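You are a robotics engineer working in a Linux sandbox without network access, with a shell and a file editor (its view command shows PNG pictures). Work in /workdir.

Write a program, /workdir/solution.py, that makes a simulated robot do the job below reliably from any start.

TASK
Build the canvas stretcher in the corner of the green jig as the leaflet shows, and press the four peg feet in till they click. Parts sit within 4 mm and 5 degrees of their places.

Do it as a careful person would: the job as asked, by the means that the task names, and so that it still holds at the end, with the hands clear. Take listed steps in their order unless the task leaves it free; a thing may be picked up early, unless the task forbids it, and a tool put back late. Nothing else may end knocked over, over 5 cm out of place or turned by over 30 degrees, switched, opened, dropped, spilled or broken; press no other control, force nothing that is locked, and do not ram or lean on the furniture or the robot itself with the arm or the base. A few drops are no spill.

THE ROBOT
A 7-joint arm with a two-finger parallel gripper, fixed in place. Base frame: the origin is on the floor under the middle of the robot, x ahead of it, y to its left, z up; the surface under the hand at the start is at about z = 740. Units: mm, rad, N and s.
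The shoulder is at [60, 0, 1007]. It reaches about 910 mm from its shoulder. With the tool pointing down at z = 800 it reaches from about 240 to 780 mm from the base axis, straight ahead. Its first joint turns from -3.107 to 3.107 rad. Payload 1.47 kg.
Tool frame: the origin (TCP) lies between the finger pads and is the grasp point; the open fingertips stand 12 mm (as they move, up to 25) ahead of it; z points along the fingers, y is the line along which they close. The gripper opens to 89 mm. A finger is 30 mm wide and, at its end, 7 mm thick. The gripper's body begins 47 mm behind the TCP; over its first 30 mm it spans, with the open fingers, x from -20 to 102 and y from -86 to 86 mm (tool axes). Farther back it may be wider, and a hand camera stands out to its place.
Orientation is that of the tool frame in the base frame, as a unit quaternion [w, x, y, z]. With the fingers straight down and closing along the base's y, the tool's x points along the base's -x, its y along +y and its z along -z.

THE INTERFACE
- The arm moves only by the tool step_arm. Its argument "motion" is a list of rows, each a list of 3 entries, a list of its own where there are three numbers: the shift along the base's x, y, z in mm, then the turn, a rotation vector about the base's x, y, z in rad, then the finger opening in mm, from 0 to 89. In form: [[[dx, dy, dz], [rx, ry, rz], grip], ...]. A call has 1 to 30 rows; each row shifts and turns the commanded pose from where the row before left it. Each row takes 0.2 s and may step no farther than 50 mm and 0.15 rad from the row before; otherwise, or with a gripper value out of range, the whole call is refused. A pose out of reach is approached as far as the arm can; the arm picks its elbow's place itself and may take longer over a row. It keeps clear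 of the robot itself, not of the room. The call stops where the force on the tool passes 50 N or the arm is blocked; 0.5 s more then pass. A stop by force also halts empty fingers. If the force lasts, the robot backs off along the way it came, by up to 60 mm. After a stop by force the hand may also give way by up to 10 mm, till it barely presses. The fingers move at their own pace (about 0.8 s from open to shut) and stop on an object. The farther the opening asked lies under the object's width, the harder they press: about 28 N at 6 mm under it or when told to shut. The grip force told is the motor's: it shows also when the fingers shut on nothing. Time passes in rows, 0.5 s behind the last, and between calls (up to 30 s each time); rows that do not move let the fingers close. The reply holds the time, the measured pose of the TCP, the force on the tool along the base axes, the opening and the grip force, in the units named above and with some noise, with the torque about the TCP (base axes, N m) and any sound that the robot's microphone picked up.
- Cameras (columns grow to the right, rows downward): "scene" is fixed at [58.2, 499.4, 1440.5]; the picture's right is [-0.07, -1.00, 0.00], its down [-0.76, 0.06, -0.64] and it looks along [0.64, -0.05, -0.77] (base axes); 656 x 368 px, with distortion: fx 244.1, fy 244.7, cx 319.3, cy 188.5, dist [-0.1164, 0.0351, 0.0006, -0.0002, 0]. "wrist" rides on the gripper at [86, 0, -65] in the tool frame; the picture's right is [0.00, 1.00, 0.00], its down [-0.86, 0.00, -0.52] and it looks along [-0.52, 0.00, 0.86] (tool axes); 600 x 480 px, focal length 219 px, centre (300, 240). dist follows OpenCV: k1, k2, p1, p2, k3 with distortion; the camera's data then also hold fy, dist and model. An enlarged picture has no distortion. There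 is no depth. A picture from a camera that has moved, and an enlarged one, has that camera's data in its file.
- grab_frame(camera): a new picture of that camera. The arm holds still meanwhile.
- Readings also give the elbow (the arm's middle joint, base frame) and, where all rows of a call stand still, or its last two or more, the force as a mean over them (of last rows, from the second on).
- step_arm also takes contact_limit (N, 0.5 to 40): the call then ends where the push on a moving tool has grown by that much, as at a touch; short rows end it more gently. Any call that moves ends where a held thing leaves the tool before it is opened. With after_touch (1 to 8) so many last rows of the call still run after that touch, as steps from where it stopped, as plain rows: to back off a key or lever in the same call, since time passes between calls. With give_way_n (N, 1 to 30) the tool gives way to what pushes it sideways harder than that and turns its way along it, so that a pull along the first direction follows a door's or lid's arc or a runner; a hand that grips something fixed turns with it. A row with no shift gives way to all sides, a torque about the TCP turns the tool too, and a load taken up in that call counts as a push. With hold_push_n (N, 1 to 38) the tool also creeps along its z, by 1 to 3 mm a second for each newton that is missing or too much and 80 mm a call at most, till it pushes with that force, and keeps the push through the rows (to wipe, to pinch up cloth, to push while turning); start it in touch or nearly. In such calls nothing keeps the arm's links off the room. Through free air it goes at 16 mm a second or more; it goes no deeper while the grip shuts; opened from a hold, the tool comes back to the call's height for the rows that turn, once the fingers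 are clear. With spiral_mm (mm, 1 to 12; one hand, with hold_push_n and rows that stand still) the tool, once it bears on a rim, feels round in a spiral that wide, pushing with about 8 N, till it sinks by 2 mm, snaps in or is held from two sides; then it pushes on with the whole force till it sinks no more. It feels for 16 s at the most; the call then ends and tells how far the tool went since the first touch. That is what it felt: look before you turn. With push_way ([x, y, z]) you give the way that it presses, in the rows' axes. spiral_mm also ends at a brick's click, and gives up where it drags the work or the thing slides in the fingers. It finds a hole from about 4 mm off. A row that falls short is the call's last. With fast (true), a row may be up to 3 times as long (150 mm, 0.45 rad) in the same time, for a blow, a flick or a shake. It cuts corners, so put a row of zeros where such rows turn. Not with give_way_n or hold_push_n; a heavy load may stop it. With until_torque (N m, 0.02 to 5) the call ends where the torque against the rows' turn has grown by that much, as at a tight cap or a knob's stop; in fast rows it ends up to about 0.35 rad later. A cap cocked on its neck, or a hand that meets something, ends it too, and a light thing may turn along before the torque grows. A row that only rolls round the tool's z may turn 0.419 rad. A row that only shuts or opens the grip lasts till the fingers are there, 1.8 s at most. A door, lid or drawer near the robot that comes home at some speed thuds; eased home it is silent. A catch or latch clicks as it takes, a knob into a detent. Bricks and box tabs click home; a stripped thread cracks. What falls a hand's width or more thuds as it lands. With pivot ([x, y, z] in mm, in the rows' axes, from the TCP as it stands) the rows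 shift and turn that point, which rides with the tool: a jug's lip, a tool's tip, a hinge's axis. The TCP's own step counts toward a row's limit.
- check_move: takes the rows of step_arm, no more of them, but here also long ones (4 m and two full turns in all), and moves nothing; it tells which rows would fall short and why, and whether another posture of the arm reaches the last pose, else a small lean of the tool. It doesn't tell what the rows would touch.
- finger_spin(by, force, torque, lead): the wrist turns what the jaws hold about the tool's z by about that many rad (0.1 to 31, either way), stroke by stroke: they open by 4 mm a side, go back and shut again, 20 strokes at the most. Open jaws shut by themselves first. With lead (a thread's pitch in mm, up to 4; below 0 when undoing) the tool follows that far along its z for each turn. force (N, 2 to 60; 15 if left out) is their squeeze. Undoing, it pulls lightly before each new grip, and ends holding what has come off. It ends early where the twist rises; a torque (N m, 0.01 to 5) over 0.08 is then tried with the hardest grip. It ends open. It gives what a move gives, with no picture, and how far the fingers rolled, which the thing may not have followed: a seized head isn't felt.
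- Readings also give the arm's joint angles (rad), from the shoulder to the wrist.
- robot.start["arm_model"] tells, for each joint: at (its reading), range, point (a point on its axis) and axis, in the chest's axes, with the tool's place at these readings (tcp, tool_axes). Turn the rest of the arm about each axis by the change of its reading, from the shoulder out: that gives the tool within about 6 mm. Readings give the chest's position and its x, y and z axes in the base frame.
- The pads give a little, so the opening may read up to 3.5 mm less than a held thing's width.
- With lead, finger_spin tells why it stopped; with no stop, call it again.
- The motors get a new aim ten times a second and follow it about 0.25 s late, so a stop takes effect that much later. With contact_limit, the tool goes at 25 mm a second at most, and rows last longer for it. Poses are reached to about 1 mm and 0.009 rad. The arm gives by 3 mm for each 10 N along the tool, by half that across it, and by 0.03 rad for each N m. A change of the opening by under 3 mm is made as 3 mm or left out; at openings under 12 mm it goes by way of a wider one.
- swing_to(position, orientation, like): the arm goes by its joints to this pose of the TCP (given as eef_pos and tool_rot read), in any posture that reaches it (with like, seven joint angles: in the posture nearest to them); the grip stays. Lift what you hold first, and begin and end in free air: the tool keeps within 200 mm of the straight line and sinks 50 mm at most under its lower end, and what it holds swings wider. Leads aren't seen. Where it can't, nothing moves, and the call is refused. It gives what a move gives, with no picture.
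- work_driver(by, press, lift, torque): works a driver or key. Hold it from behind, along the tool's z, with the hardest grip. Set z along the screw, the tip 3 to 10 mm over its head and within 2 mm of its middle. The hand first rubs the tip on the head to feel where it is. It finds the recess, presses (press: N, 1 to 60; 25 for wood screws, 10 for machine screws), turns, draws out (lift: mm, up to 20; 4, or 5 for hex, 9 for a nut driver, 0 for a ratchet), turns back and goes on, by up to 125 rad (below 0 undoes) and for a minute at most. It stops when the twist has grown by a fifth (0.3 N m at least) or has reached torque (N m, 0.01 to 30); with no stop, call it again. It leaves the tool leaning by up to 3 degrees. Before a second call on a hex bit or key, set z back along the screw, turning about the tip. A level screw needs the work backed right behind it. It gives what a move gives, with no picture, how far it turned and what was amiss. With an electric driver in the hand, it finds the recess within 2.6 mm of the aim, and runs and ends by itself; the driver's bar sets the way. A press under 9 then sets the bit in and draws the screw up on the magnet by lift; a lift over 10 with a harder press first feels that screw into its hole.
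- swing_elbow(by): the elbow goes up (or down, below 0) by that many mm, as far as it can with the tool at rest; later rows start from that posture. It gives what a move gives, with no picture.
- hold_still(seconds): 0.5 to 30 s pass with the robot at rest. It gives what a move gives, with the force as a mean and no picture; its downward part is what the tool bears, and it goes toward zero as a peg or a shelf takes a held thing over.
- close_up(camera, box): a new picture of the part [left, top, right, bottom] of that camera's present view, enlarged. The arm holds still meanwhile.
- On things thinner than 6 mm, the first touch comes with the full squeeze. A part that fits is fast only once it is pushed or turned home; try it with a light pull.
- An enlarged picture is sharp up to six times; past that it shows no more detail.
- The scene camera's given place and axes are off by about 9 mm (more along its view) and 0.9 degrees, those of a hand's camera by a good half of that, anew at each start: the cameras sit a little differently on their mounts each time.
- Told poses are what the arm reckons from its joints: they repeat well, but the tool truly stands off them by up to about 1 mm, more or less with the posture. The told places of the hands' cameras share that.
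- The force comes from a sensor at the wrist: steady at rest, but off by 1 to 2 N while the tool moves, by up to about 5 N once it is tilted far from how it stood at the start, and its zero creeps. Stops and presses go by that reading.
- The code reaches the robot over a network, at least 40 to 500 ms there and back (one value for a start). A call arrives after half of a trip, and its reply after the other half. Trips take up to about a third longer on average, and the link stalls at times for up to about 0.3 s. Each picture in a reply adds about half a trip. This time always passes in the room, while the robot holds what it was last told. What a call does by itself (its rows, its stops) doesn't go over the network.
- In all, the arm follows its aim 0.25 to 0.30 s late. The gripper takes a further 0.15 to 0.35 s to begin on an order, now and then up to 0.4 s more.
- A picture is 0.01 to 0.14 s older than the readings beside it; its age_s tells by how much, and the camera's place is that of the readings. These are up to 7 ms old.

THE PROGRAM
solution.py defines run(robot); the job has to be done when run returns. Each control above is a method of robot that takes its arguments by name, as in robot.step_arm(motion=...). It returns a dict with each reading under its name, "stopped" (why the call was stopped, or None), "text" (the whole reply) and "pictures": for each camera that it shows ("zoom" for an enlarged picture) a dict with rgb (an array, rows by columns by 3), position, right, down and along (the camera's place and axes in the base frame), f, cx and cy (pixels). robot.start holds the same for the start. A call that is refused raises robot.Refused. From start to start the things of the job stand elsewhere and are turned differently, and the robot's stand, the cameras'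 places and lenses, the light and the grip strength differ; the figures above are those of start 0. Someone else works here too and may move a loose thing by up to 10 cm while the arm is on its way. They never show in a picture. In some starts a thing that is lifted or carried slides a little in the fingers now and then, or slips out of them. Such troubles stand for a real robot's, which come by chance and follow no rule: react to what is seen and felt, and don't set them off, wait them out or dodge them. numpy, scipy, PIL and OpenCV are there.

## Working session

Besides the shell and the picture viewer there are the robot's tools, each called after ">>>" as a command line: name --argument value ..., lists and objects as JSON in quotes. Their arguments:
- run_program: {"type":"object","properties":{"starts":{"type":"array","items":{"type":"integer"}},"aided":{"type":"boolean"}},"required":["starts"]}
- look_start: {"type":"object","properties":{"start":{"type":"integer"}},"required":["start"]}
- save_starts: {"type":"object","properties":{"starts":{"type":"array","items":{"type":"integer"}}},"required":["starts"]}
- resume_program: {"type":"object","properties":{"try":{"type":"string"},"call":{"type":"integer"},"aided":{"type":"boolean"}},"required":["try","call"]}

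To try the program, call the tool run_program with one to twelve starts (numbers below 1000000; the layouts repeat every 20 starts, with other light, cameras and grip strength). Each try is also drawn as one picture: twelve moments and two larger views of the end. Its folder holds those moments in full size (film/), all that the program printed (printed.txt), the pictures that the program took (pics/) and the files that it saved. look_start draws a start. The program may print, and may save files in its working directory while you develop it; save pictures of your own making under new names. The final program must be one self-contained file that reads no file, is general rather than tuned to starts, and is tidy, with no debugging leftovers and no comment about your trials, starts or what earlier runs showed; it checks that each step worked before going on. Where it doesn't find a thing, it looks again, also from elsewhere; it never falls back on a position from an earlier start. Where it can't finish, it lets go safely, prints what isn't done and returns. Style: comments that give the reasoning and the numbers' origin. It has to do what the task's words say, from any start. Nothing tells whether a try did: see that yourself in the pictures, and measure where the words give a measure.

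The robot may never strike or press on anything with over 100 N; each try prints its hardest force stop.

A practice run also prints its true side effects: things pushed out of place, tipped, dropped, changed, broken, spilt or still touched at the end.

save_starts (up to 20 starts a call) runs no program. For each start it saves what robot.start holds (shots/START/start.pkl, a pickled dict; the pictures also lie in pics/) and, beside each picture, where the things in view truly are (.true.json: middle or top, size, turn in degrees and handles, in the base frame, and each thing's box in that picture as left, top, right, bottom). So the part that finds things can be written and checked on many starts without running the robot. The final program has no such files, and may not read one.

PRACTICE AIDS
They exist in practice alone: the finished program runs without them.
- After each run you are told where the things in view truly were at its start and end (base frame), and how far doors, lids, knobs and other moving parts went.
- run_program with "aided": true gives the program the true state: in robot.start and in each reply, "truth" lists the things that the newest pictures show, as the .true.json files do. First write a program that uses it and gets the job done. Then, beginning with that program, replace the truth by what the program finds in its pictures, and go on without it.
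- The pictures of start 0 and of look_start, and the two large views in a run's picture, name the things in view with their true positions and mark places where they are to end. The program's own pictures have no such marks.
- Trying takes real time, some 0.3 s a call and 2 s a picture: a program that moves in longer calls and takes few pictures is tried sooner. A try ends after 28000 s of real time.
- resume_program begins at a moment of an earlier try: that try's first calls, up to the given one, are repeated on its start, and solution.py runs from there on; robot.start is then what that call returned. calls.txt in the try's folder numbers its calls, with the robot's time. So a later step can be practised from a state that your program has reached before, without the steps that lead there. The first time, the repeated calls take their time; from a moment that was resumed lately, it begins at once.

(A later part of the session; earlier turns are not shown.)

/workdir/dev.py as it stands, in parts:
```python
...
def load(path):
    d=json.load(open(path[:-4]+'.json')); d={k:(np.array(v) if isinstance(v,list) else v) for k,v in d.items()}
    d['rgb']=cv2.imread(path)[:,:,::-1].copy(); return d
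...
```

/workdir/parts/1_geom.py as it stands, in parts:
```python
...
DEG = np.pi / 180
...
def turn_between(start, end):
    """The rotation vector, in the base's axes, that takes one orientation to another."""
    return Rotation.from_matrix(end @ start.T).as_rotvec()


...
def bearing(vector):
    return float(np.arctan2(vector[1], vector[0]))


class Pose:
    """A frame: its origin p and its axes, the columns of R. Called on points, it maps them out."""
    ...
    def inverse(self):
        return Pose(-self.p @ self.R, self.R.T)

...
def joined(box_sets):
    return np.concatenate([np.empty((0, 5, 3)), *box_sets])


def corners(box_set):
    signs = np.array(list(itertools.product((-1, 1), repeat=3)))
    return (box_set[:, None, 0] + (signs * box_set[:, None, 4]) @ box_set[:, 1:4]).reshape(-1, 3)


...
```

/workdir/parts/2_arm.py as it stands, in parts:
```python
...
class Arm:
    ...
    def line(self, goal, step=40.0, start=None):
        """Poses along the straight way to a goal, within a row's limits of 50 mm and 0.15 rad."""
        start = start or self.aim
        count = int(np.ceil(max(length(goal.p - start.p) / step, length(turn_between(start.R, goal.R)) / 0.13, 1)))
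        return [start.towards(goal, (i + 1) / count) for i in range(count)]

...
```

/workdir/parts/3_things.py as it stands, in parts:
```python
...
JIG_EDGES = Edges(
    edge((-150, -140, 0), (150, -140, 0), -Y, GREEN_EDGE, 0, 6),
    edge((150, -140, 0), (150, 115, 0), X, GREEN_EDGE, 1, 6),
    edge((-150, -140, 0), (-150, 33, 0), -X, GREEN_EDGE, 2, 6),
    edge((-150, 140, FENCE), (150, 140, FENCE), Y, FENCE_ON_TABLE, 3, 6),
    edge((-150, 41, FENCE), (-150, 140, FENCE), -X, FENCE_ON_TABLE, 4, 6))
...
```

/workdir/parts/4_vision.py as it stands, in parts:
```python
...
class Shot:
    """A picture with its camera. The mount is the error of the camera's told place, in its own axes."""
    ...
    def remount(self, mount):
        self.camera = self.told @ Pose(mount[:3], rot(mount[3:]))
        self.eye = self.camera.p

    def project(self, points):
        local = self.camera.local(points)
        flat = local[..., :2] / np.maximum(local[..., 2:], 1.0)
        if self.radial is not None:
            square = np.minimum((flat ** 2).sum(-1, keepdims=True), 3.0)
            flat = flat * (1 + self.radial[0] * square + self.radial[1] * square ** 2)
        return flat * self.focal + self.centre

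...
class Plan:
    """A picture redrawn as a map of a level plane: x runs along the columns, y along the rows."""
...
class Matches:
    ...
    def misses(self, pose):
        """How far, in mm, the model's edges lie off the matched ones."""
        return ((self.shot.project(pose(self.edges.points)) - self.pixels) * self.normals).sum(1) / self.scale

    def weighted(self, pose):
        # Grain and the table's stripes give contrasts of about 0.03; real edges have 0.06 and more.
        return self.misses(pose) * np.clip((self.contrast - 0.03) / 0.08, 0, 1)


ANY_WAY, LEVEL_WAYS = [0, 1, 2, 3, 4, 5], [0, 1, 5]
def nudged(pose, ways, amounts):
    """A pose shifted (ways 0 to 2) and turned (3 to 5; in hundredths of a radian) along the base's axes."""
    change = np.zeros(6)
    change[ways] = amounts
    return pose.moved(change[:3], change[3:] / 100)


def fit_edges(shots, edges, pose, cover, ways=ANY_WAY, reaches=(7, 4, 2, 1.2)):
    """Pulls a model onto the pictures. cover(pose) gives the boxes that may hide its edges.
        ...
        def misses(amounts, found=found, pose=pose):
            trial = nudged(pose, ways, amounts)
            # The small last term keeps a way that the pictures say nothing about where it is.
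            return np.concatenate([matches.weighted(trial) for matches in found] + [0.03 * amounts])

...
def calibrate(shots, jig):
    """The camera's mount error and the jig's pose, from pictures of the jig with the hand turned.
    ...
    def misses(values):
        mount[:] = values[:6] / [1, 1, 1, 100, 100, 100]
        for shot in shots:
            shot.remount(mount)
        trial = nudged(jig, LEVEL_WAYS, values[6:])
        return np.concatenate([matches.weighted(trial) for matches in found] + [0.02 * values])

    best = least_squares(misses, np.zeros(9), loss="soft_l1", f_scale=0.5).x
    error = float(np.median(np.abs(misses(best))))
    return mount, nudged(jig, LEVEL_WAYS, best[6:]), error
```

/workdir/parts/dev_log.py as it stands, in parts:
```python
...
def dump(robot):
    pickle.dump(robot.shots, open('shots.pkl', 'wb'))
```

```bash
cd /workdir && tail -12 runs/009_start9/log.txt; cat runs/009_start4/log.txt | cut -c1-220
```

```text
21 close_up {'camera': 'wrist', 'box': [34, 0, 436, 321]}
22 31s swing_to  -> [315.3, -427.6, 980.5] F [-0.4, -0.4, -0.6] w 88.9 q [-1.2  0.4 -0.   1.5  0.4  1.6 -2.4]  
23 close_up {'camera': 'wrist', 'box': [95, 0, 558, 370]}
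24 34s swing_to  -> [466.4, 218.8, 980.3] F [-0.1, -0.9, -0.7] w 88.9 q [ 0.3 -0.1  0.   2.2  0.6  1.  -1.7]  
25 close_up {'camera': 'wrist', 'box': [80, 21, 445, 313]}
27 36s step_arm n5 d[-135.8  125.8   14.5] w0.28 g89  -> [330.0, 344.3, 994.7] F [-0.2, -0.2, 0.0] w 88.9 q   
28 close_up {'camera': 'wrist', 'box': [158, 33, 538, 337]}
REFUSED swing_to it found no way there; nothing moved
REFUSED swing_to it found no way there; nothing moved
REFUSED swing_to it found no way there; nothing moved
29 38s step_arm n1 d[0. 0. 5.] w0.00 g89  -> [330.9, 344.5, 999.7] F [-0.2, -0.4, -0.7] w 88.9 q   
REFUSED swing_to it found no way there; nothing moved
1 4s swing_to  -> [321.2, 271.7, 984.7] F [0.0, 0.0, 0.2] w 88.8 q [ 0.8 -0.5  0.   2.6  0.   0.8 -0. ]  
2 grab_frame {'camera': 'wrist'}
4 6s step_arm n5 d[  64.8   51.3 -142.2] w0.27 g89  -> [385.8, 322.7, 842.5] F [0.0, 0.1, 0.0] w 88.8 q   
5 8s step_arm n1 d[0. 0. 0.] w0.00 g40  -> [385.8, 322.6, 842.6] F [0.0, 0.0, 0.0] w 39.6 q   
6 10s step_arm n3 d[  0.    0.  -43.1] w0.00 g40  -> [386.3, 323.0, 800.2] F [0.1, 0.1, 0.0] w 39.6 q   
7 12s step_arm n15 d[  0.   0. -30.] w0.00 g40 {'contact_limit': 2.5} -> [386.6, 322.8, 784.3] F [-0.4, -0.1, 0.9] w 39.6 q  {'stopped in row 10': "the force on the tool changed by as much as was asked; the commanded pos
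8 13s step_arm n2 d[ 0.  0. 70.] w0.00 g40  -> [386.0, 322.4, 854.6] F [0.0, 0.0, -0.3] w 39.6 q   
9 15s step_arm n1 d[0. 0. 0.] w0.00 g89  -> [386.3, 322.5, 854.5] F [0.1, 0.2, -0.4] w 88.8 q   
11 17s step_arm n5 d[-110.3   59.4  130.6] w0.00 g89  -> [275.3, 382.0, 985.3] F [0.0, -0.3, -0.2] w 88.8 q   
12 close_up {'camera': 'wrist', 'box': [254, 0, 600, 276]}
13 20s swing_to  -> [359.5, 317.2, 984.7] F [0.0, 0.2, -0.5] w 88.8 q [ 0.8 -0.1  0.   2.1  0.   1.1  1.4]  
14 close_up {'camera': 'wrist', 'box': [113, 0, 467, 283]}
15 23s swing_to  -> [459.2, 226.2, 965.1] F [-0.3, 0.1, 0.1] w 88.8 q [ 0.5 -0.2 -0.   2.3  0.1  0.8 -0.4]  
16 close_up {'camera': 'wrist', 'box': [49, 86, 333, 313]}
17 25s swing_to  -> [380.3, 296.5, 984.7] F [0.0, 0.4, -0.2] w 88.8 q [ 0.7 -0.1  0.   2.1  0.   1.1 -1.5]  
18 close_up {'camera': 'wrist', 'box': [131, 0, 485, 283]}
19 29s swing_to  -> [669.1, 136.8, 1014.9] F [-0.2, 0.4, 0.0] w 88.8 q [ 0.2  0.6  0.   1.2 -0.   1.4 -2.2]  
20 close_up {'camera': 'wrist', 'box': [53, 0, 445, 313]}
22 32s step_arm n5 d[ -30.5 -179.5  -34.3] w0.63 g89  -> [638.8, -43.8, 980.4] F [0.0, 0.3, 0.2] w 88.8 q   
23 close_up {'camera': 'wrist', 'box': [131, 18, 547, 351]}
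24 34s swing_to  -> [277.3, 514.0, 980.4] F [0.3, 0.5, 0.0] w 88.8 q [ 1.   0.2  0.   1.9  0.6  1.  -1.6]  
25 close_up {'camera': 'wrist', 'box': [74, 25, 438, 317]}
27 37s step_arm n5 d[-191.5  -11.8   14.4] w0.31 g89  -> [86.3, 500.9, 995.2] F [-0.2, 0.2, 0.4] w 88.8 q   
28 close_up {'camera': 'wrist', 'box': [124, 0, 556, 345]}
30 40s step_arm n11 d[ 226.6 -248.4   -4.2] w1.34 g89  -> [312.7, 252.4, 991.2] F [-0.2, 0.4, 0.0] w 88.8 q   
31 grab_frame {'camera': 'wrist'}
```

>>> run_program --starts '[10,11,12,13,14,15,16,17,18,19]'

```text
start 10: the program ran to its end; ended at 46 s after 31 calls; force stops 0; side effects: none; picture: runs/010_start10/film.png
truly, at the start (base frame, mm): long bar middle [199.0, 647.0, 755.0], turned -133.0 degrees; long bar middle [295.0, 563.0, 755.0], turned -133.0 degrees; cross brace middle [232.0, 588.0, 755.0], turned -133.0 degrees; short bar middle [617.0, 244.0, 755.0], turned -135.0 degrees; short bar middle [659.0, 192.0, 755.0], turned -135.0 degrees; peg foot middle [566.0, 56.0, 749.0], turned 57.0 degrees; peg foot middle [752.0, 89.0, 749.0], turned -23.0 degrees; peg foot middle [778.0, 177.0, 754.0], turned -24.0 degrees; peg foot middle [810.0, 263.0, 749.0], turned -67.0 degrees; corner jig middle [456.0, 400.0, 754.0], turned -45.0 degrees; long bar board middle [246.0, 603.0, 743.0], turned -43.0 degrees
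truly, at the end (base frame, mm): long bar middle [199.0, 647.0, 755.0], turned -133.0 degrees; long bar middle [295.0, 563.0, 755.0], turned -133.0 degrees; cross brace middle [232.0, 588.0, 755.0], turned -133.0 degrees; short bar middle [617.0, 244.0, 755.0], turned -135.0 degrees; short bar middle [659.0, 192.0, 755.0], turned -135.0 degrees; peg foot middle [566.0, 56.0, 749.0], turned 57.0 degrees; peg foot middle [752.0, 89.0, 749.0], turned -23.0 degrees; peg foot middle [778.0, 177.0, 754.0], turned -24.0 degrees; peg foot middle [810.0, 263.0, 749.0], turned -67.0 degrees; corner jig middle [456.0, 400.0, 754.0], turned -45.0 degrees; long bar board middle [246.0, 603.0, 743.0], turned -43.0 degrees; short bar board middle [661.0, 194.0, 749.0], turned -45.0 degrees; stretcher leaflet middle [593.0, 694.0, 873.0], turned -51.0 degrees
rough [460.3 398.8 760. ] -45.0
jig [456.39 399.47 760.26] -45.14 [-2.5353e+00  9.4730e-01 -3.1630e-01 -5.5000e-03 -1.7000e-03 -2.4000e-03] [-0.0, -0.1, 1006.7]

start 11: the program crashed; ended at 35 s after 33 calls; force stops 0; side effects: none; picture: runs/010_start11/film.png
truly, at the start (base frame, mm): long bar middle [388.0, 368.0, 755.0], turned 178.0 degrees; long bar middle [411.0, 275.0, 755.0], turned -164.0 degrees; cross brace middle [349.0, 445.0, 749.0], turned -7.0 degrees; short bar middle [434.0, -216.0, 755.0], turned 172.0 degrees; short bar middle [297.0, -379.0, 754.0], turned 0.0 degrees; peg foot middle [256.0, -215.0, 749.0], turned -152.0 degrees; peg foot middle [239.0, -311.0, 749.0], turned 38.0 degrees; peg foot middle [430.0, -314.0, 755.0], turned 95.0 degrees; peg foot middle [537.0, -366.0, 751.0], turned -77.0 degrees; short bar board middle [405.0, -280.0, 749.0], turned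 -90.0 degrees; corner jig middle [405.0, 10.0, 754.0], turned -90.0 degrees; red painting t-shirt middle [556.0, -528.0, 775.0], its own corners (two of the hem, then the upper outer ends) [[497.0, -553.0, 741.0], [547.0, -506.0, 741.0], [662.0, -539.0, 741.0], [581.0, -568.0, 741.0]], the middle of its top edge [572.0, -550.0, 817.0], 17% lying open
truly, at the end (base frame, mm): long bar middle [388.0, 368.0, 755.0], turned 178.0 degrees; long bar middle [411.0, 275.0, 755.0], turned -164.0 degrees; cross brace middle [349.0, 445.0, 749.0], turned -7.0 degrees; short bar middle [434.0, -216.0, 755.0], turned 172.0 degrees; short bar middle [297.0, -379.0, 754.0], turned 0.0 degrees; peg foot middle [256.0, -215.0, 749.0], turned -152.0 degrees; peg foot middle [239.0, -311.0, 749.0], turned 38.0 degrees; peg foot middle [430.0, -314.0, 755.0], turned 95.0 degrees; peg foot middle [537.0, -366.0, 751.0], turned -77.0 degrees; long bar board middle [386.0, 304.0, 743.0], turned -92.0 degrees; yellow towel middle [585.0, 536.0, 762.0], its own corners [[529.0, 581.0, 741.0], [491.0, 496.0, 768.0], [517.0, 469.0, 741.0], [724.0, 474.0, 743.0]], 28% lying open; corner jig middle [405.0, 10.0, 754.0], turned -90.0 degrees
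rough [406.1   2.8 760. ] -89.23
jig [404.7   10.13 759.4 ] -89.98 [-6.2287e+00  3.6312e+00 -2.7613e+00  3.7000e-03 -8.3000e-03  5.1000e-03] [-0.1, 0.0, 1007.0]
Traceback (most recent call last):
  File "solution.py", line 896, in run
    b.go_to_view(b.jig([0,-60,330]), b.jig([(x,y,z) for x in (-320,320) for y,z in ((140,-20),(250,-20))]))
    ~~~~~~~~~~~~^^^^^^^^^^^^^^^^^^^^^^^^^^^^^^^^^^^^^^^^^^^^^^^^^^^^^^^^^^^^^^^^^^^^^^^^^^^^^^^^^^^^^^^^^^^
  File "solution.py", line 791, in go_to_view
    self.travel(pose, posture)
    ~~~~~~~~~~~^^^^^^^^^^^^^^^
  File "solution.py", line 733, in travel
    raise Trouble("no clear way for the arm")
<run_path>.Trouble: no clear way for the arm

start 12: the program ran to its end; ended at 35 s after 31 calls; force stops 0; side effects: none; picture: runs/010_start12/film.png
truly, at the start (base frame, mm): long bar middle [49.0, 576.0, 754.0], turned 88.0 degrees; long bar middle [225.0, 501.0, 755.0], turned -129.0 degrees; cross brace middle [160.0, 522.0, 755.0], turned -129.0 degrees; short bar middle [482.0, 141.0, 755.0], turned 48.0 degrees; short bar middle [588.0, 122.0, 755.0], turned -135.0 degrees; peg foot middle [677.0, 18.0, 749.0], turned 160.0 degrees; peg foot middle [498.0, 14.0, 749.0], turned -25.0 degrees; peg foot middle [767.0, 185.0, 749.0], turned 179.0 degrees; peg foot middle [706.0, 103.0, 754.0], turned -76.0 degrees; long bar board middle [172.0, 538.0, 743.0], turned -39.0 degrees; corner jig middle [385.0, 329.0, 754.0], turned -45.0 degrees
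truly, at the end (base frame, mm): long bar middle [49.0, 576.0, 754.0], turned 88.0 degrees; long bar middle [225.0, 501.0, 755.0], turned -129.0 degrees; cross brace middle [160.0, 522.0, 755.0], turned -129.0 degrees; short bar middle [482.0, 141.0, 755.0], turned 48.0 degrees; short bar middle [588.0, 122.0, 755.0], turned -135.0 degrees; peg foot middle [677.0, 18.0, 749.0], turned 160.0 degrees; peg foot middle [498.0, 14.0, 749.0], turned -25.0 degrees; peg foot middle [767.0, 185.0, 749.0], turned 179.0 degrees; peg foot middle [706.0, 103.0, 754.0], turned -76.0 degrees; corner jig middle [385.0, 329.0, 754.0], turned -45.0 degrees; long bar board middle [172.0, 538.0, 743.0], turned -39.0 degrees; short bar board middle [590.0, 124.0, 749.0], turned -45.0 degrees; stretcher leaflet middle [596.0, 555.0, 873.0], turned -50.0 degrees
rough [390.5 323.  760. ] -45.0
jig [385.05 328.47 759.29] -45.05 [-8.9612e+00  3.4890e-01  4.8058e+00  4.9000e-03  4.0000e-03 -4.7000e-03] [0.1, 0.1, 1006.9]

start 13: the program ran to its end; ended at 46 s after 31 calls; force stops 0; side effects: none; picture: runs/010_start13/film.png
truly, at the start (base frame, mm): long bar middle [39.0, 679.0, 753.0], turned -56.0 degrees; long bar middle [231.0, 555.0, 755.0], turned 45.0 degrees; cross brace middle [122.0, 526.0, 755.0], turned 48.0 degrees; short bar middle [547.0, 244.0, 755.0], turned -135.0 degrees; short bar middle [588.0, 192.0, 755.0], turned -135.0 degrees; peg foot middle [669.0, 80.0, 749.0], turned 62.0 degrees; peg foot middle [513.0, 69.0, 749.0], turned -48.0 degrees; peg foot middle [744.0, 274.0, 749.0], turned 110.0 degrees; peg foot middle [785.0, 204.0, 749.0], turned 169.0 degrees; short bar board middle [590.0, 194.0, 749.0], turned -45.0 degrees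; corner jig middle [385.0, 400.0, 754.0], turned -45.0 degrees
truly, at the end (base frame, mm): long bar middle [39.0, 679.0, 753.0], turned -56.0 degrees; long bar middle [231.0, 555.0, 755.0], turned 45.0 degrees; cross brace middle [122.0, 526.0, 755.0], turned 48.0 degrees; short bar middle [547.0, 244.0, 755.0], turned -135.0 degrees; short bar middle [588.0, 192.0, 755.0], turned -135.0 degrees; peg foot middle [669.0, 80.0, 749.0], turned 62.0 degrees; peg foot middle [513.0, 69.0, 749.0], turned -48.0 degrees; peg foot middle [744.0, 274.0, 749.0], turned 110.0 degrees; peg foot middle [785.0, 204.0, 749.0], turned 169.0 degrees; corner jig middle [385.0, 400.0, 754.0], turned -45.0 degrees; long bar board middle [167.0, 596.0, 743.0], turned -44.0 degrees; short bar board middle [590.0, 194.0, 749.0], turned -45.0 degrees; stretcher leaflet middle [561.0, 654.0, 873.0], turned -31.0 degrees
rough [382.9 399.6 760. ] -45.55
jig [384.66 398.58 759.7 ] -45.04 [ 4.4366e+00  1.7400e-02  1.8915e+00  1.3000e-03 -4.7000e-03 -7.0000e-03] [0.0, -0.2, 1007.0]

start 14: the program ran to its end; ended at 42 s after 30 calls; force stops 0; side effects: none; picture: runs/010_start14/film.png
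truly, at the start (base frame, mm): long bar middle [455.0, 314.0, 755.0], turned -180.0 degrees; long bar middle [459.0, 186.0, 755.0], turned -180.0 degrees; cross brace middle [435.0, 250.0, 755.0], turned -180.0 degrees; short bar middle [390.0, -238.0, 755.0], turned -170.0 degrees; short bar middle [452.0, -330.0, 755.0], turned -180.0 degrees; peg foot middle [309.0, -420.0, 749.0], turned -139.0 degrees; peg foot middle [295.0, -356.0, 749.0], turned -51.0 degrees; peg foot middle [626.0, -337.0, 749.0], turned 154.0 degrees; peg foot middle [602.0, -453.0, 749.0], turned 134.0 degrees; corner jig middle [455.0, -40.0, 754.0], turned -90.0 degrees; stretcher leaflet middle [731.0, -39.0, 873.0], turned -84.0 degrees; long bar board middle [455.0, 250.0, 743.0], turned -90.0 degrees
truly, at the end (base frame, mm): long bar middle [455.0, 314.0, 755.0], turned -180.0 degrees; long bar middle [459.0, 186.0, 755.0], turned -180.0 degrees; cross brace middle [435.0, 250.0, 755.0], turned -180.0 degrees; short bar middle [390.0, -238.0, 755.0], turned -170.0 degrees; short bar middle [452.0, -330.0, 755.0], turned -180.0 degrees; peg foot middle [309.0, -420.0, 749.0], turned -139.0 degrees; peg foot middle [295.0, -356.0, 749.0], turned -51.0 degrees; peg foot middle [626.0, -337.0, 749.0], turned 154.0 degrees; peg foot middle [602.0, -453.0, 749.0], turned 134.0 degrees; corner jig middle [455.0, -40.0, 754.0], turned -90.0 degrees; long bar board middle [455.0, 250.0, 743.0], turned -90.0 degrees; stretcher leaflet middle [731.0, -39.0, 873.0], turned -84.0 degrees; short bar board middle [455.0, -330.0, 749.0], turned -90.0 degrees
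rough [453.  -41.5 760. ] -90.0
jig [455.46 -40.58 759.97] -90.14 [ 5.9040e-01 -1.6476e+00 -5.7194e+00 -3.6000e-03 -7.7000e-03  7.4000e-03] [-0.1, 0.1, 1007.1]

start 15: the program ran to its end; ended at 56 s after 29 calls; force stops 0; side effects: none; picture: runs/010_start15/film.png
truly, at the start (base frame, mm): long bar middle [170.0, 685.0, 755.0], turned -135.0 degrees; long bar middle [270.0, 583.0, 755.0], turned 48.0 degrees; cross brace middle [202.0, 626.0, 755.0], turned -135.0 degrees; short bar middle [535.0, 280.0, 754.0], turned 48.0 degrees; short bar middle [600.0, 244.0, 755.0], turned 36.0 degrees; peg foot middle [595.0, 49.0, 749.0], turned -68.0 degrees; peg foot middle [517.0, 103.0, 749.0], turned -108.0 degrees; peg foot middle [733.0, 187.0, 751.0], turned -75.0 degrees; peg foot middle [758.0, 336.0, 749.0], turned -64.0 degrees; short bar board middle [626.0, 230.0, 749.0], turned -45.0 degrees
truly, at the end (base frame, mm): long bar middle [170.0, 685.0, 755.0], turned -135.0 degrees; long bar middle [270.0, 583.0, 755.0], turned 48.0 degrees; cross brace middle [202.0, 626.0, 755.0], turned -135.0 degrees; short bar middle [535.0, 280.0, 754.0], turned 48.0 degrees; short bar middle [600.0, 244.0, 755.0], turned 36.0 degrees; peg foot middle [595.0, 49.0, 749.0], turned -68.0 degrees; peg foot middle [517.0, 103.0, 749.0], turned -108.0 degrees; peg foot middle [733.0, 187.0, 751.0], turned -75.0 degrees; peg foot middle [758.0, 336.0, 749.0], turned -64.0 degrees; corner jig middle [421.0, 435.0, 754.0], turned -45.0 degrees; long bar board middle [216.0, 640.0, 743.0], turned -45.0 degrees; short bar board middle [626.0, 230.0, 749.0], turned -45.0 degrees; stretcher leaflet middle [597.0, 665.0, 873.0], turned -54.0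 degrees
rough [421.3 431.8 760. ] -45.0
jig [420.8  433.39 759.76] -45.13 [ 2.1305e+00 -1.3591e+00  3.4929e+00  1.5000e-03 -7.4000e-03  4.4000e-03] [-0.1, 0.1, 1007.1]

start 16: the program ran to its end; ended at 47 s after 32 calls; force stops 0; side effects: none; picture: runs/010_start16/film.png
truly, at the start (base frame, mm): long bar middle [40.0, 668.0, 755.0], turned -134.0 degrees; long bar middle [135.0, 581.0, 755.0], turned -134.0 degrees; cross brace middle [72.0, 609.0, 755.0], turned -134.0 degrees; short bar middle [385.0, 181.0, 755.0], turned 49.0 degrees; short bar middle [465.0, 153.0, 755.0], turned -126.0 degrees; peg foot middle [564.0, 51.0, 749.0], turned -94.0 degrees; peg foot middle [476.0, 41.0, 749.0], turned 91.0 degrees; peg foot middle [639.0, 287.0, 749.0], turned -158.0 degrees; peg foot middle [662.0, 202.0, 754.0], turned -96.0 degrees; corner jig middle [315.0, 400.0, 754.0], turned -45.0 degrees; stretcher leaflet middle [544.0, 563.0, 873.0], turned -46.0 degrees; short bar board middle [520.0, 194.0, 749.0], turned -45.0 degrees
truly, at the end (base frame, mm): long bar middle [40.0, 668.0, 755.0], turned -134.0 degrees; long bar middle [135.0, 581.0, 755.0], turned -134.0 degrees; cross brace middle [72.0, 609.0, 755.0], turned -134.0 degrees; short bar middle [385.0, 181.0, 755.0], turned 49.0 degrees; short bar middle [465.0, 153.0, 755.0], turned -126.0 degrees; peg foot middle [564.0, 51.0, 749.0], turned -94.0 degrees; peg foot middle [476.0, 41.0, 749.0], turned 91.0 degrees; peg foot middle [639.0, 287.0, 749.0], turned -158.0 degrees; peg foot middle [662.0, 202.0, 754.0], turned -96.0 degrees; corner jig middle [315.0, 400.0, 754.0], turned -45.0 degrees; short bar board middle [520.0, 194.0, 749.0], turned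 -45.0 degrees; stretcher leaflet middle [544.0, 563.0, 873.0], turned -46.0 degrees; long bar board middle [86.0, 623.0, 743.0], turned -44.0 degrees
rough [317.8 401.8 760. ] -45.0
jig [314.22 398.55 759.66] -45.07 [ 2.5534e+00  4.4839e+00  3.4090e+00  2.0000e-03 -1.2700e-02  4.9000e-03] [0.1, -0.1, 1007.1]

start 17: the program ran to its end; ended at 35 s after 30 calls; force stops 0; side effects: none; picture: runs/010_start17/film.png
truly, at the start (base frame, mm): long bar middle [441.0, 454.0, 755.0], turned 175.0 degrees; long bar middle [477.0, 315.0, 755.0], turned -11.0 degrees; cross brace middle [416.0, 392.0, 755.0], turned 175.0 degrees; short bar middle [459.0, -164.0, 755.0], turned -180.0 degrees; short bar middle [452.0, -230.0, 755.0], turned -180.0 degrees; peg foot middle [339.0, -375.0, 749.0], turned 99.0 degrees; peg foot middle [307.0, -254.0, 749.0], turned 130.0 degrees; peg foot middle [466.0, -333.0, 751.0], turned -117.0 degrees; peg foot middle [609.0, -239.0, 749.0], turned -77.0 degrees; corner jig middle [455.0, 60.0, 754.0], turned -90.0 degrees; short bar board middle [455.0, -230.0, 749.0], turned -90.0 degrees; stretcher leaflet middle [746.0, 28.0, 873.0], turned -86.0 degrees
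truly, at the end (base frame, mm): long bar middle [441.0, 454.0, 755.0], turned 175.0 degrees; long bar middle [477.0, 315.0, 755.0], turned -11.0 degrees; cross brace middle [416.0, 392.0, 755.0], turned 175.0 degrees; short bar middle [459.0, -164.0, 755.0], turned -180.0 degrees; short bar middle [452.0, -230.0, 755.0], turned -180.0 degrees; peg foot middle [339.0, -375.0, 749.0], turned 99.0 degrees; peg foot middle [307.0, -254.0, 749.0], turned 130.0 degrees; peg foot middle [466.0, -333.0, 751.0], turned -117.0 degrees; peg foot middle [609.0, -239.0, 749.0], turned -77.0 degrees; corner jig middle [455.0, 60.0, 754.0], turned -90.0 degrees; short bar board middle [455.0, -230.0, 749.0], turned -90.0 degrees; stretcher leaflet middle [746.0, 28.0, 873.0], turned -86.0 degrees; long bar board middle [436.0, 390.0, 743.0], turned -95.0 degrees
rough [460.5  63.5 760. ] -90.0
jig [454.72  60.36 760.4 ] -90.07 [ 3.1613e+00  3.1440e+00  1.3302e+00 -8.8000e-03  2.2000e-03 -5.0000e-03] [-0.1, -0.1, 1007.0]

start 18: the program ran to its end; ended at 48 s after 31 calls; force stops 0; side effects: none; picture: runs/010_start18/film.png
truly, at the start (base frame, mm): long bar middle [135.0, 650.0, 755.0], turned -135.0 degrees; long bar middle [228.0, 562.0, 755.0], turned -135.0 degrees; cross brace middle [166.0, 590.0, 755.0], turned -135.0 degrees; short bar middle [547.0, 244.0, 755.0], turned -135.0 degrees; short bar middle [588.0, 192.0, 755.0], turned -135.0 degrees; peg foot middle [486.0, 92.0, 749.0], turned -35.0 degrees; peg foot middle [652.0, 57.0, 749.0], turned 27.0 degrees; peg foot middle [685.0, 320.0, 749.0], turned 28.0 degrees; peg foot middle [691.0, 126.0, 749.0], turned -58.0 degrees; short bar board middle [590.0, 194.0, 749.0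], turned -45.0 degrees
truly, at the end (base frame, mm): long bar middle [135.0, 650.0, 755.0], turned -135.0 degrees; long bar middle [228.0, 562.0, 755.0], turned -135.0 degrees; cross brace middle [166.0, 590.0, 755.0], turned -135.0 degrees; short bar middle [547.0, 244.0, 755.0], turned -135.0 degrees; short bar middle [588.0, 192.0, 755.0], turned -135.0 degrees; peg foot middle [486.0, 92.0, 749.0], turned -35.0 degrees; peg foot middle [652.0, 57.0, 749.0], turned 27.0 degrees; peg foot middle [685.0, 320.0, 749.0], turned 28.0 degrees; peg foot middle [691.0, 126.0, 749.0], turned -58.0 degrees; corner jig middle [385.0, 400.0, 754.0], turned -45.0 degrees; long bar board middle [180.0, 605.0, 743.0], turned -45.0 degrees; short bar board middle [590.0, 194.0, 749.0], turned -45.0 degrees; stretcher leaflet middle [549.0, 660.0, 873.0], turned -40.0 degrees
rough [384.5 398.  760. ] -45.0
jig [385.88 399.88 760.9 ] -45.2 [-1.44640e+00  7.07500e-01 -1.33213e+01 -2.20000e-03 -3.00000e-03
  1.66000e-02] [0.1, 0.1, 1007.0]

start 19: the program ran to its end; ended at 35 s after 30 calls; force stops 0; side effects: none; picture: runs/010_start19/film.png
truly, at the start (base frame, mm): long bar middle [428.0, 301.0, 755.0], turned 174.0 degrees; long bar middle [418.0, 173.0, 755.0], turned 174.0 degrees; cross brace middle [401.0, 239.0, 755.0], turned 174.0 degrees; short bar middle [459.0, -264.0, 755.0], turned 180.0 degrees; short bar middle [452.0, -330.0, 755.0], turned 180.0 degrees; peg foot middle [295.0, -474.0, 749.0], turned 104.0 degrees; peg foot middle [292.0, -354.0, 749.0], turned 21.0 degrees; peg foot middle [512.0, -372.0, 755.0], turned 178.0 degrees; peg foot middle [622.0, -333.0, 749.0], turned -168.0 degrees; short bar board middle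 [455.0, -330.0, 749.0], turned -90.0 degrees
truly, at the end (base frame, mm): long bar middle [428.0, 301.0, 755.0], turned 174.0 degrees; long bar middle [418.0, 173.0, 755.0], turned 174.0 degrees; cross brace middle [401.0, 239.0, 755.0], turned 174.0 degrees; short bar middle [459.0, -264.0, 755.0], turned 180.0 degrees; short bar middle [452.0, -330.0, 755.0], turned 180.0 degrees; peg foot middle [295.0, -474.0, 749.0], turned 104.0 degrees; peg foot middle [292.0, -354.0, 749.0], turned 21.0 degrees; peg foot middle [512.0, -372.0, 755.0], turned 178.0 degrees; peg foot middle [622.0, -333.0, 749.0], turned -168.0 degrees; corner jig middle [455.0, -40.0, 754.0], turned -90.0 degrees; long bar board middle [421.0, 237.0, 743.0], turned -96.0 degrees; short bar board middle [455.0, -330.0, 749.0], turned -90.0 degrees
rough [450. -40. 760.] -90.0
jig [454.88 -38.33 759.99] -90.15 [-2.6540e+00 -1.8437e+00 -3.5633e+00  3.0000e-03 -1.3000e-03 -2.1000e-03] [-0.2, 0.1, 1007.0]
```

```bash
cd /workdir && ls runs/009_start4 runs/009_start4/pics | head -40; cat > off.py <<'E'
import pickle, glob, json, sys, os
import numpy as np, cv2
src=''.join(open(f).read() for f in sorted(glob.glob('/workdir/parts/[1-9]_*.py')))
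open('/workdir/tmp/_lib.py','w').write(src)
sys.path.insert(0,'/workdir/tmp')
from _lib import *
def load_run(d, final_mount=True):
    raw=pickle.load(open(d+'/shots.pkl','rb')); out=[]
    for r in raw:
        pic=dict(r['pic']); pic['rgb']=cv2.imdecode(np.frombuffer(r['png'],np.uint8),1)
        s=Shot(pic, raw[-1]['mount'] if final_mount else r['mount'], r['hand']); s.n=r['n']; s.tool=Pose(*r['tool']); s.width=r['width']; s.jig=None if r['jig'] is None else Pose(*r['jig']); out.append(s)
    return out
def survey(i):
    return load_run(glob.glob('/workdir/runs/0[01][09]_start%d'%i)[0])
def truth(i):
    T=[]
    for f in glob.glob('/workdir/shots/%d/pics/*.true.json'%(i%20)):
        for t in json.load(open(f))['things']:
            if not any(t['name']==u['name'] and t['centre']==u['centre'] for u in T): T.append(t)
    return T
def u8(a): return np.clip(a,0,255).astype(np.uint8)
def save(name, rgb): cv2.imwrite('/workdir/tmp/'+name, u8(rgb)[...,::-1])
def grid(ims, cols, name='a.png', sc=1.0):
    ims=[cv2.resize(u8(i),None,fx=sc,fy=sc,interpolation=cv2.INTER_AREA) if sc!=1 else u8(i) for i in ims]
    h=max(i.shape[0] for i in ims)+2;w=max(i.shape[1] for i in ims)+2
    M=np.zeros(((len(ims)+cols-1)//cols*h,cols*w,3),np.uint8)
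    for k,i in enumerate(ims): M[k//cols*h:k//cols*h+i.shape[0],k%cols*w:k%cols*w+i.shape[1]]=i if i.ndim==3 else i[...,None]
    save(name,M)
def draw_pts(im, px, col=(255,0,255), r=1):
    for p in px:
        if np.abs(p).max()<5000: cv2.circle(im,(int(round(p[0]*8)),int(round(p[1]*8))),int(r*8),col,-1,cv2.LINE_AA,3)
def draw_boxes(im, shot, bx, col=(255,0,255)):
    for b in bx:
        px=shot.project(corners(b[None]))
        for i in range(8):
            for k in (1,2,4):
                if not i&k: cv2.line(im,tuple(int(v*8) for v in px[i].clip(-3000,3000)),tuple(int(v*8) for v in px[i|k].clip(-3000,3000)),col,1,cv2.LINE_AA,3)
def label(im,t): cv2.putText(im,str(t),(4,14),0,.5,(255,0,255),1); return im
E
cat > tmp/t1.py <<'E'
from off import *
for i in (4,5,2,0,19):
    S=survey(i); jig=S[-1].jig; T=[t for t in truth(i) if t['name']=='corner jig'][0]
    print(i,T['centre'],jig.p.round(1))
    for s in S[:5]:
        p,sh=fit_edges([s],JIG_EDGES,jig,lambda _:joined([]),reaches=(4,2,1.2))
        p2,sh=fit_edges([s],JIG_EDGES,jig,lambda _:joined([]),ways=LEVEL_WAYS,reaches=(4,2,1.2))
        print('  ',(p.p-jig.p).round(2),(turn_between(jig.R,p.R)/DEG).round(2),(p2.p-jig.p).round(2)[:2],(turn_between(jig.R,p2.R)/DEG).round(2)[2],{int(k):round(v,2) for k,v in sh.items()}, s.focal.round(1)[0])
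E
PYTHONPATH=. python3 tmp/t1.py
```

```text
runs/009_start4:
calls.txt
film
film.png
log.txt
pics
printed.txt
shots.pkl
solution.py

runs/009_start4/pics:
000_scene.json
000_scene.png
000_wrist.json
000_wrist.png
002_wrist.json
002_wrist.png
014_zoom.json
014_zoom.png
017_zoom.json
017_zoom.png
019_zoom.json
019_zoom.png
022_zoom.json
022_zoom.png
024_zoom.json
024_zoom.png
028_zoom.json
028_zoom.png
030_zoom.json
030_zoom.png
033_zoom.json
033_zoom.png
037_wrist.json
037_wrist.pngTraceback (most recent call last):
  File "/workdir/tmp/t1.py", line 1, in <module>
    from off import *
  File "/workdir/off.py", line 2, in <module>
    import numpy as np, cv2
ModuleNotFoundError: No module named 'cv2'
```

```bash
cd /workdir && echo $PYTHONPATH; cat > py <<'E'
#!/bin/bash
cd /workdir; PYTHONPATH=/workdir:$PYTHONPATH exec python3 "$@"
E
chmod +x py; ./py tmp/t1.py
```

```text
4 [385.0, 329.0, 754.0] [384.4 326.1 759.9]
   [ 0.39  0.78 -0.85] [-0.52  0.19 -0.07] [0.41 0.43] -0.08 {0: 1.0, 1: 1.0, 2: 1.0, 3: 1.0, 4: 1.0} 218.9
   [-0.14  0.67 -0.87] [-0.22  0.04 -0.02] [-0.53  0.27] 0.07 {0: 1.0, 1: 1.0, 2: 1.0, 3: 1.0, 4: 1.0} 218.9
   [1.19 0.42 0.77] [-0.09 -0.1  -0.04] [ 1.46 -0.52] -0.1 {0: 1.0, 1: 1.0, 2: 0.93, 4: 0.53} 379.5
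   [ 0.09 -0.01 -0.28] [-0.28 -0.09 -0.04] [ 0.19 -0.24] -0.06 {0: 1.0, 1: 1.0, 2: 1.0, 3: 1.0, 4: 0.44} 370.9
   [-0.9   0.54 -0.43] [-0.03  0.28  0.06] [-1.14  0.45] 0.03 {0: 1.0, 1: 1.0, 2: 1.0, 3: 1.0, 4: 0.44} 462.4
5 [455.0, -40.0, 754.0] [453.2 -40.  758.4]
   [ 1.46 -1.31  0.11] [-0.75  0.24  0.06] [ 1.34 -1.52] -0.04 {0: 1.0, 1: 0.38, 2: 1.0, 3: 0.88, 4: 0.25} 218.9
   [ 0.57 -0.43 -0.61] [-0.05  0.21  0.  ] [ 0.34 -0.58] -0.09 {0: 1.0, 1: 1.0, 2: 1.0, 3: 0.96, 4: 1.0} 218.9
   [-0.01 -0.26 -0.22] [-0.17  0.27 -0.07] [-0.23 -0.38] -0.03 {0: 1.0, 1: 1.0, 2: 1.0, 3: 1.0, 4: 1.0} 460.7
   [ 0.65  0.52 -0.03] [-0.24  0.41  0.07] [ 0.22 -0.01] -0.03 {0: 1.0, 1: 1.0, 2: 1.0, 3: 1.0, 4: 1.0} 369.9
   [-0.07  0.76 -0.24] [0.23 0.34 0.08] [-0.38  0.85] -0.01 {1: 1.0, 2: 1.0, 3: 1.0, 4: 1.0} 462.4
2 [385.0, 400.0, 754.0] [385.8 398.2 758.6]
   [ 0.4  -0.18  0.03] [ 0.06 -0.    0.07] [ 0.44 -0.16] 0.06 {0: 1.0, 1: 1.0, 3: 1.0} 218.9
   [ 0.08  0.5  -0.75] [-0.1   0.09 -0.  ] [-0.01  0.24] -0.13 {0: 1.0, 1: 1.0, 2: 1.0, 3: 1.0, 4: 1.0} 218.9
   [-0.06 -0.36  0.02] [-0.17  0.03 -0.05] [-0.   -0.53] -0.01 {1: 1.0, 2: 1.0, 3: 1.0, 4: 1.0} 462.8
   [ 0.37  0.2  -0.1 ] [-0.24  0.06  0.04] [ 0.38 -0.13] -0.01 {0: 1.0, 1: 1.0, 2: 1.0, 3: 1.0, 4: 1.0} 370.9
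   [-0.26  0.02 -0.22] [-0.02  0.3   0.06] [-0.44 -0.06] 0.03 {0: 1.0, 1: 1.0, 2: 1.0, 3: 1.0, 4: 1.0} 460.7
0 [421.0, 364.0, 754.0] [420.3 364.5 760.2]
   [-1.96 -1.27  0.93] [ 0.31 -0.65 -0.44] [-0.01  0.96] -0.08 {0: 0.08, 1: 1.0, 2: 1.0, 3: 1.0, 4: 1.0} 218.9
   [-0.    0.09 -0.28] [-0.07 -0.02 -0.01] [-0.01 -0.01] -0.02 {0: 1.0, 1: 1.0, 2: 1.0, 3: 1.0, 4: 1.0} 218.9
   [0.57 0.43 0.54] [ 0.12  0.01 -0.03] [0.47 0.22] -0.01 {0: 1.0, 1: 1.0, 2: 1.0, 4: 1.0} 378.4
   [ 0.15  0.08 -0.1 ] [-0.15  0.15  0.08] [ 0.06 -0.17] 0.06 {0: 1.0, 1: 1.0, 2: 1.0, 3: 1.0, 4: 1.0} 372.0
   [-0.29  0.08 -0.05] [0.1  0.17 0.02] [-0.44  0.21] 0.01 {0: 1.0, 1: 1.0, 2: 1.0, 3: 1.0, 4: 1.0} 464.0Traceback (most recent call last):
  File "/workdir/tmp/t1.py", line 3, in <module>
    S=survey(i); jig=S[-1].jig; T=[t for t in truth(i) if t['name']=='corner jig'][0]
                                  ~~~~~~~~~~~~~~~~~~~~~~~~~~~~~~~~~~~~~~~~~~~~~~~~^^^
IndexError: list index out of range
```

```bash
cd /workdir && python3 - <<'E'
s=open('parts/4_vision.py').read()
s=s.replace('''        trial = nudged(jig, LEVEL_WAYS, values[6:])
        return np.concatenate([matches.weighted(trial) for matches in found] + [0.02 * values])

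    best = least_squares(misses, np.zeros(9), loss="soft_l1", f_scale=0.5).x
    error = float(np.median(np.abs(misses(best))))
    return mount, nudged(jig, LEVEL_WAYS, best[6:]), error''','''        trial = nudged(jig, LEVEL_WAYS + [3, 4], values[6:])
        return np.concatenate([matches.weighted(trial) for matches in found] + [0.02 * values])

    # The jig may tilt in this fit only, so that the joints' own errors do not go into the mount.
    best = least_squares(misses, np.zeros(11), loss="soft_l1", f_scale=0.5).x
    error = float(np.median(np.abs(misses(best))))
    return mount, nudged(jig, LEVEL_WAYS, best[6:9]), error''')
open('parts/4_vision.py','w').write(s)
E
cat > tmp/t1.py <<'E'
from off import *
TJ={0:(421,364),1:(350,435),2:(385,400),3:(279,435),4:(385,329),5:(455,-40),6:(421,364),7:(455,-90),8:(421,364),9:(405,10),10:(456,400),11:(405,10),12:(385,329),13:(385,400),14:(455,-40),15:(421,435),16:(315,400),17:(455,60),18:(385,400),19:(455,-40)}
res={}
for i in range(20):
    S=survey(i); jig=S[-1].jig
    old=S[-1].told.inverse()@S[-1].camera
    for s in S[:5]: s.remount(np.zeros(6))
    m,j,e=calibrate(S[:5],jig)
    res[i]=(m,j.p,j.R)
    print(i,(jig.p[:2]-TJ[i]).round(1),(j.p[:2]-TJ[i]).round(1),round(j.p[2],1),round(bearing(j.x)/DEG,2),(m[:3]-old.p).round(1),round(e,2))
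pickle.dump(res,open('tmp/cal.pkl','wb'))
E
./py tmp/t1.py
```

```text
0 [-0.7  0.5] [-1.4 -0.4] 760.2 -45.26 [1.  2.3 0.9] 0.23
1 [0.6 0.8] [ 0.5 -0.1] 760.2 -45.22 [1.5 1.4 0.6] 0.24
2 [ 0.8 -1.8] [ 0.9 -1.9] 758.6 -45.08 [ 0.4 -0.1 -0. ] 0.21
3 [-0.7 -1.7] [-0.5 -1.6] 759.5 -45.03 [ 0.3 -1.  -0.4] 0.18
4 [-0.6 -2.9] [-0.7 -2.6] 759.9 -44.92 [-0.5  0.1 -0.4] 0.42
5 [-1.8 -0. ] [-9.5 -6.2] 758.4 -89.17 [ 7.7 -0.3 -3.4] 2.4
6 [ 0.5 -0.4] [ 0.5 -0.3] 760.2 -45.05 [-0.4 -0.7 -0.3] 0.22
7 [0.4 0.9] [0.4 0.7] 759.9 -90.14 [ 0.1 -0.3 -0.1] 0.15
8 [-0.7  0.2] [-1.  -0.5] 759.7 -45.12 [0.6 0.6 0.3] 0.24
9 [-0.9  0.5] [-0.9  0.7] 759.8 -90.09 [-0.1 -0.6 -0.3] 0.32
10 [ 0.4 -0.5] [-0.3 -1.2] 760.3 -45.15 [0.4 1.2 0.4] 0.26
11 [-0.3  0.1] [-0.1 -0.5] 759.4 -89.96 [ 0.9 -1.1 -0.4] 0.24
12 [ 0.1 -0.5] [-0.3 -0.2] 759.3 -45.05 [-0.2 -1.9  0. ] 0.38
13 [-0.3 -1.4] [-0.4 -2.1] 759.7 -45.09 [0.7 1.4 0.3] 0.22
14 [ 0.5 -0.6] [ 0.4 -0.7] 760.0 -90.18 [ 0.6 -0.1 -0.1] 0.2
15 [-0.2 -1.6] [-1.2 -3.4] 759.8 -45.35 [-1.2  4.1  1. ] 0.4
16 [-0.8 -1.4] [-0.6 -1.1] 759.7 -45.02 [-0.3 -0.7 -0.4] 0.26
17 [-0.3  0.4] [-0.1  0.5] 760.4 -89.98 [-0.4 -0.7 -0.5] 0.24
18 [ 0.9 -0.1] [ 0.5 -1.1] 760.9 -45.2 [0.4 1.8 0.4] 0.28
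19 [-0.1  1.7] [-0.4  0.6] 760.0 -90.07 [ 2.  -0.2 -0.1] 0.24
```

```bash
cd /workdir && cat > tmp/t2.py <<'E'
from off import *
ims=[]
for i in map(int,sys.argv[1:]):
    S=survey(i); jig=S[-1].jig
    for k,s in enumerate(S[5:9]):
        side=1 if k<2 else -1
        p=Plan(s,jig@Pose([0,0,2]),(130,560,-240,240) if side>0 else (-560,-130,-240,240),1.4)
        ims.append(label(u8(p.rgb*(0.5+0.5*p.seen[...,None]))[::-1].copy(),i))
grid(ims,4)
E
./py tmp/t2.py 8 11 13
```

```text
(no output)
```

View /workdir/tmp/a.png

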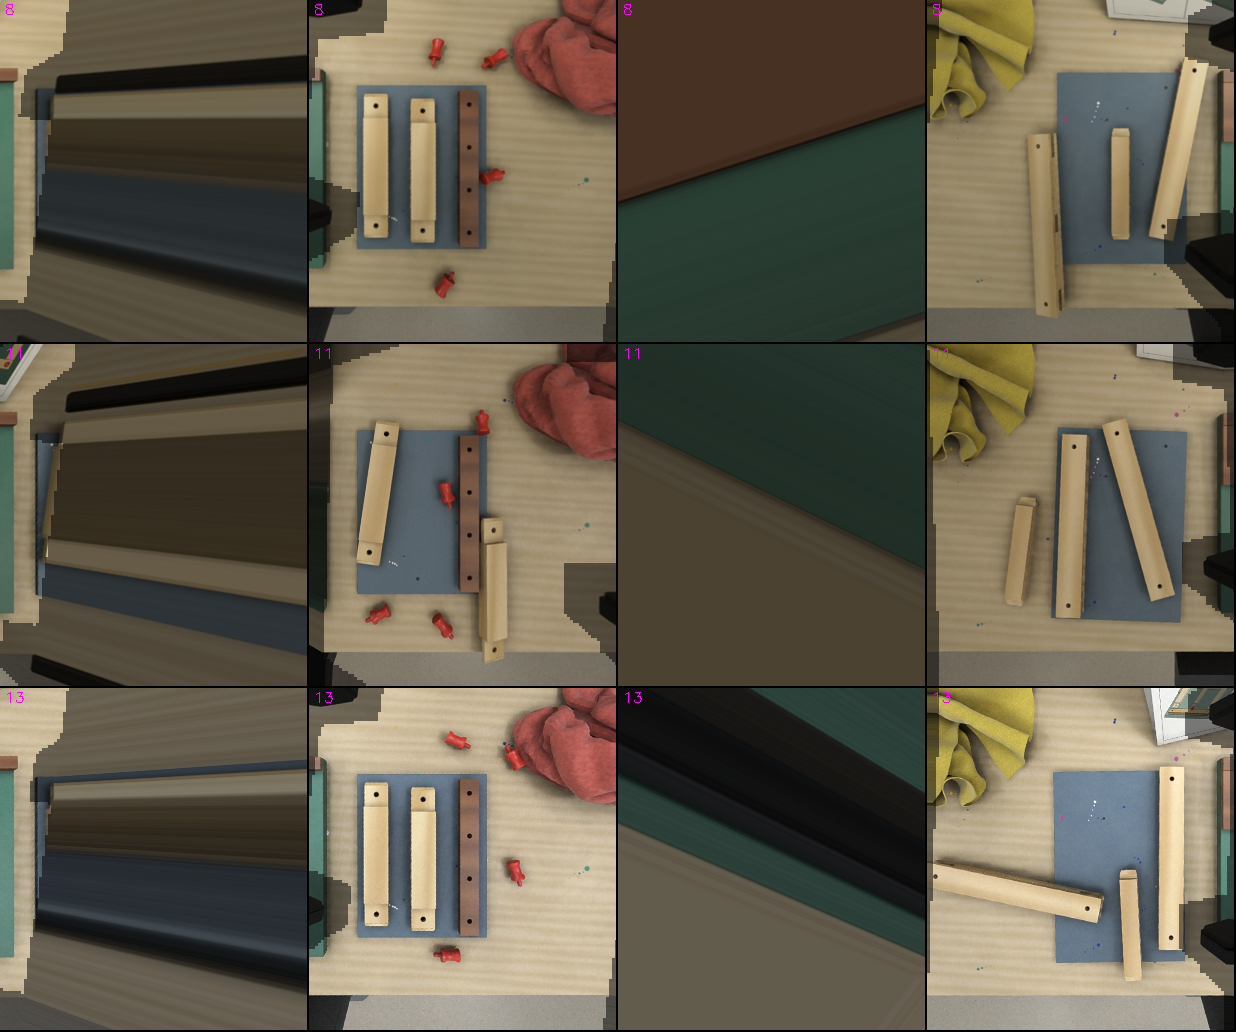

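```bash
cd /workdir && cat >> off.py <<'E'
def parts_of(i):
    S=survey(i); k=[j for j,s in enumerate(S) if s.jig is not None][0]
    return S[k-1:k+4], S[k+4:k+8], S[k+8:], S[-1].jig
E
sed -i 's/    S=survey(i); jig=S\[-1\].jig/    S,_,_,jig=parts_of(i)/' tmp/t1.py && ./py tmp/t1.py
```

```text
0 [-0.7  0.5] [-0.8  0.4] 760.2 -45.08 [0.1 0.4 0.1] 0.19
1 [0.6 0.8] [0.9 1.3] 760.2 -45.18 [-0.1 -2.   0. ] 0.36
2 [ 0.8 -1.8] [ 0.8 -1.6] 758.6 -45.14 [-0.2 -0.4 -0.1] 0.3
3 [-0.7 -1.7] [-0.6 -1.7] 759.5 -44.99 [ 0.1 -0.2 -0.1] 0.19
4 [-0.6 -2.9] [-0.8 -2.8] 759.9 -44.9 [-0.9 -0.1 -0.1] 0.43
5 [-1.8 -0. ] [-3.4 -3.6] 758.4 -87.81 [  2.9 -12.6  -7.6] 2.01
6 [ 0.5 -0.4] [ 0.4 -0.3] 760.2 -45.1 [-0.2  0.1  0. ] 0.26
7 [0.4 0.9] [0.4 0.8] 759.9 -90.18 [0.1 0.1 0. ] 0.16
8 [-0.7  0.2] [-0.8  0.1] 759.7 -45.14 [0.1 0.3 0.1] 0.23
9 [-0.9  0.5] [-0.7  0.5] 759.8 -90.14 [-0.  -0.5 -0.2] 0.27
10 [ 0.4 -0.5] [ 0.3 -0.5] 760.3 -45.12 [-0.3  0.  -0. ] 0.2
11 [-0.3  0.1] [-0.2  0.2] 759.4 -89.98 [-0.1 -0.3 -0.1] 0.26
12 [ 0.1 -0.5] [-0.1 -0.6] 759.3 -45.07 [-0.   0.3  0.3] 0.33
13 [-0.3 -1.4] [-0.4 -1.4] 759.7 -45.03 [-0.1 -0.  -0. ] 0.19
14 [ 0.5 -0.6] [ 0.3 -0.6] 760.0 -90.13 [0.  0.4 0.1] 0.23
15 [-0.2 -1.6] [-0.1 -1.4] 759.8 -45.12 [-0.4 -0.6 -0.2] 0.22
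16 [-0.8 -1.4] [-0.7 -1.3] 759.7 -45.07 [-0.1 -0.4 -0.2] 0.19
17 [-0.3  0.4] [-0.3  0.3] 760.4 -89.98 [ 0.2  0.  -0.1] 0.24
18 [ 0.9 -0.1] [ 0.7 -0.1] 760.9 -45.16 [-0.5  0.2  0.1] 0.28
19 [-0.1  1.7] [-0.3  1.5] 760.0 -90.17 [0.7 0.5 0.2] 0.15
```

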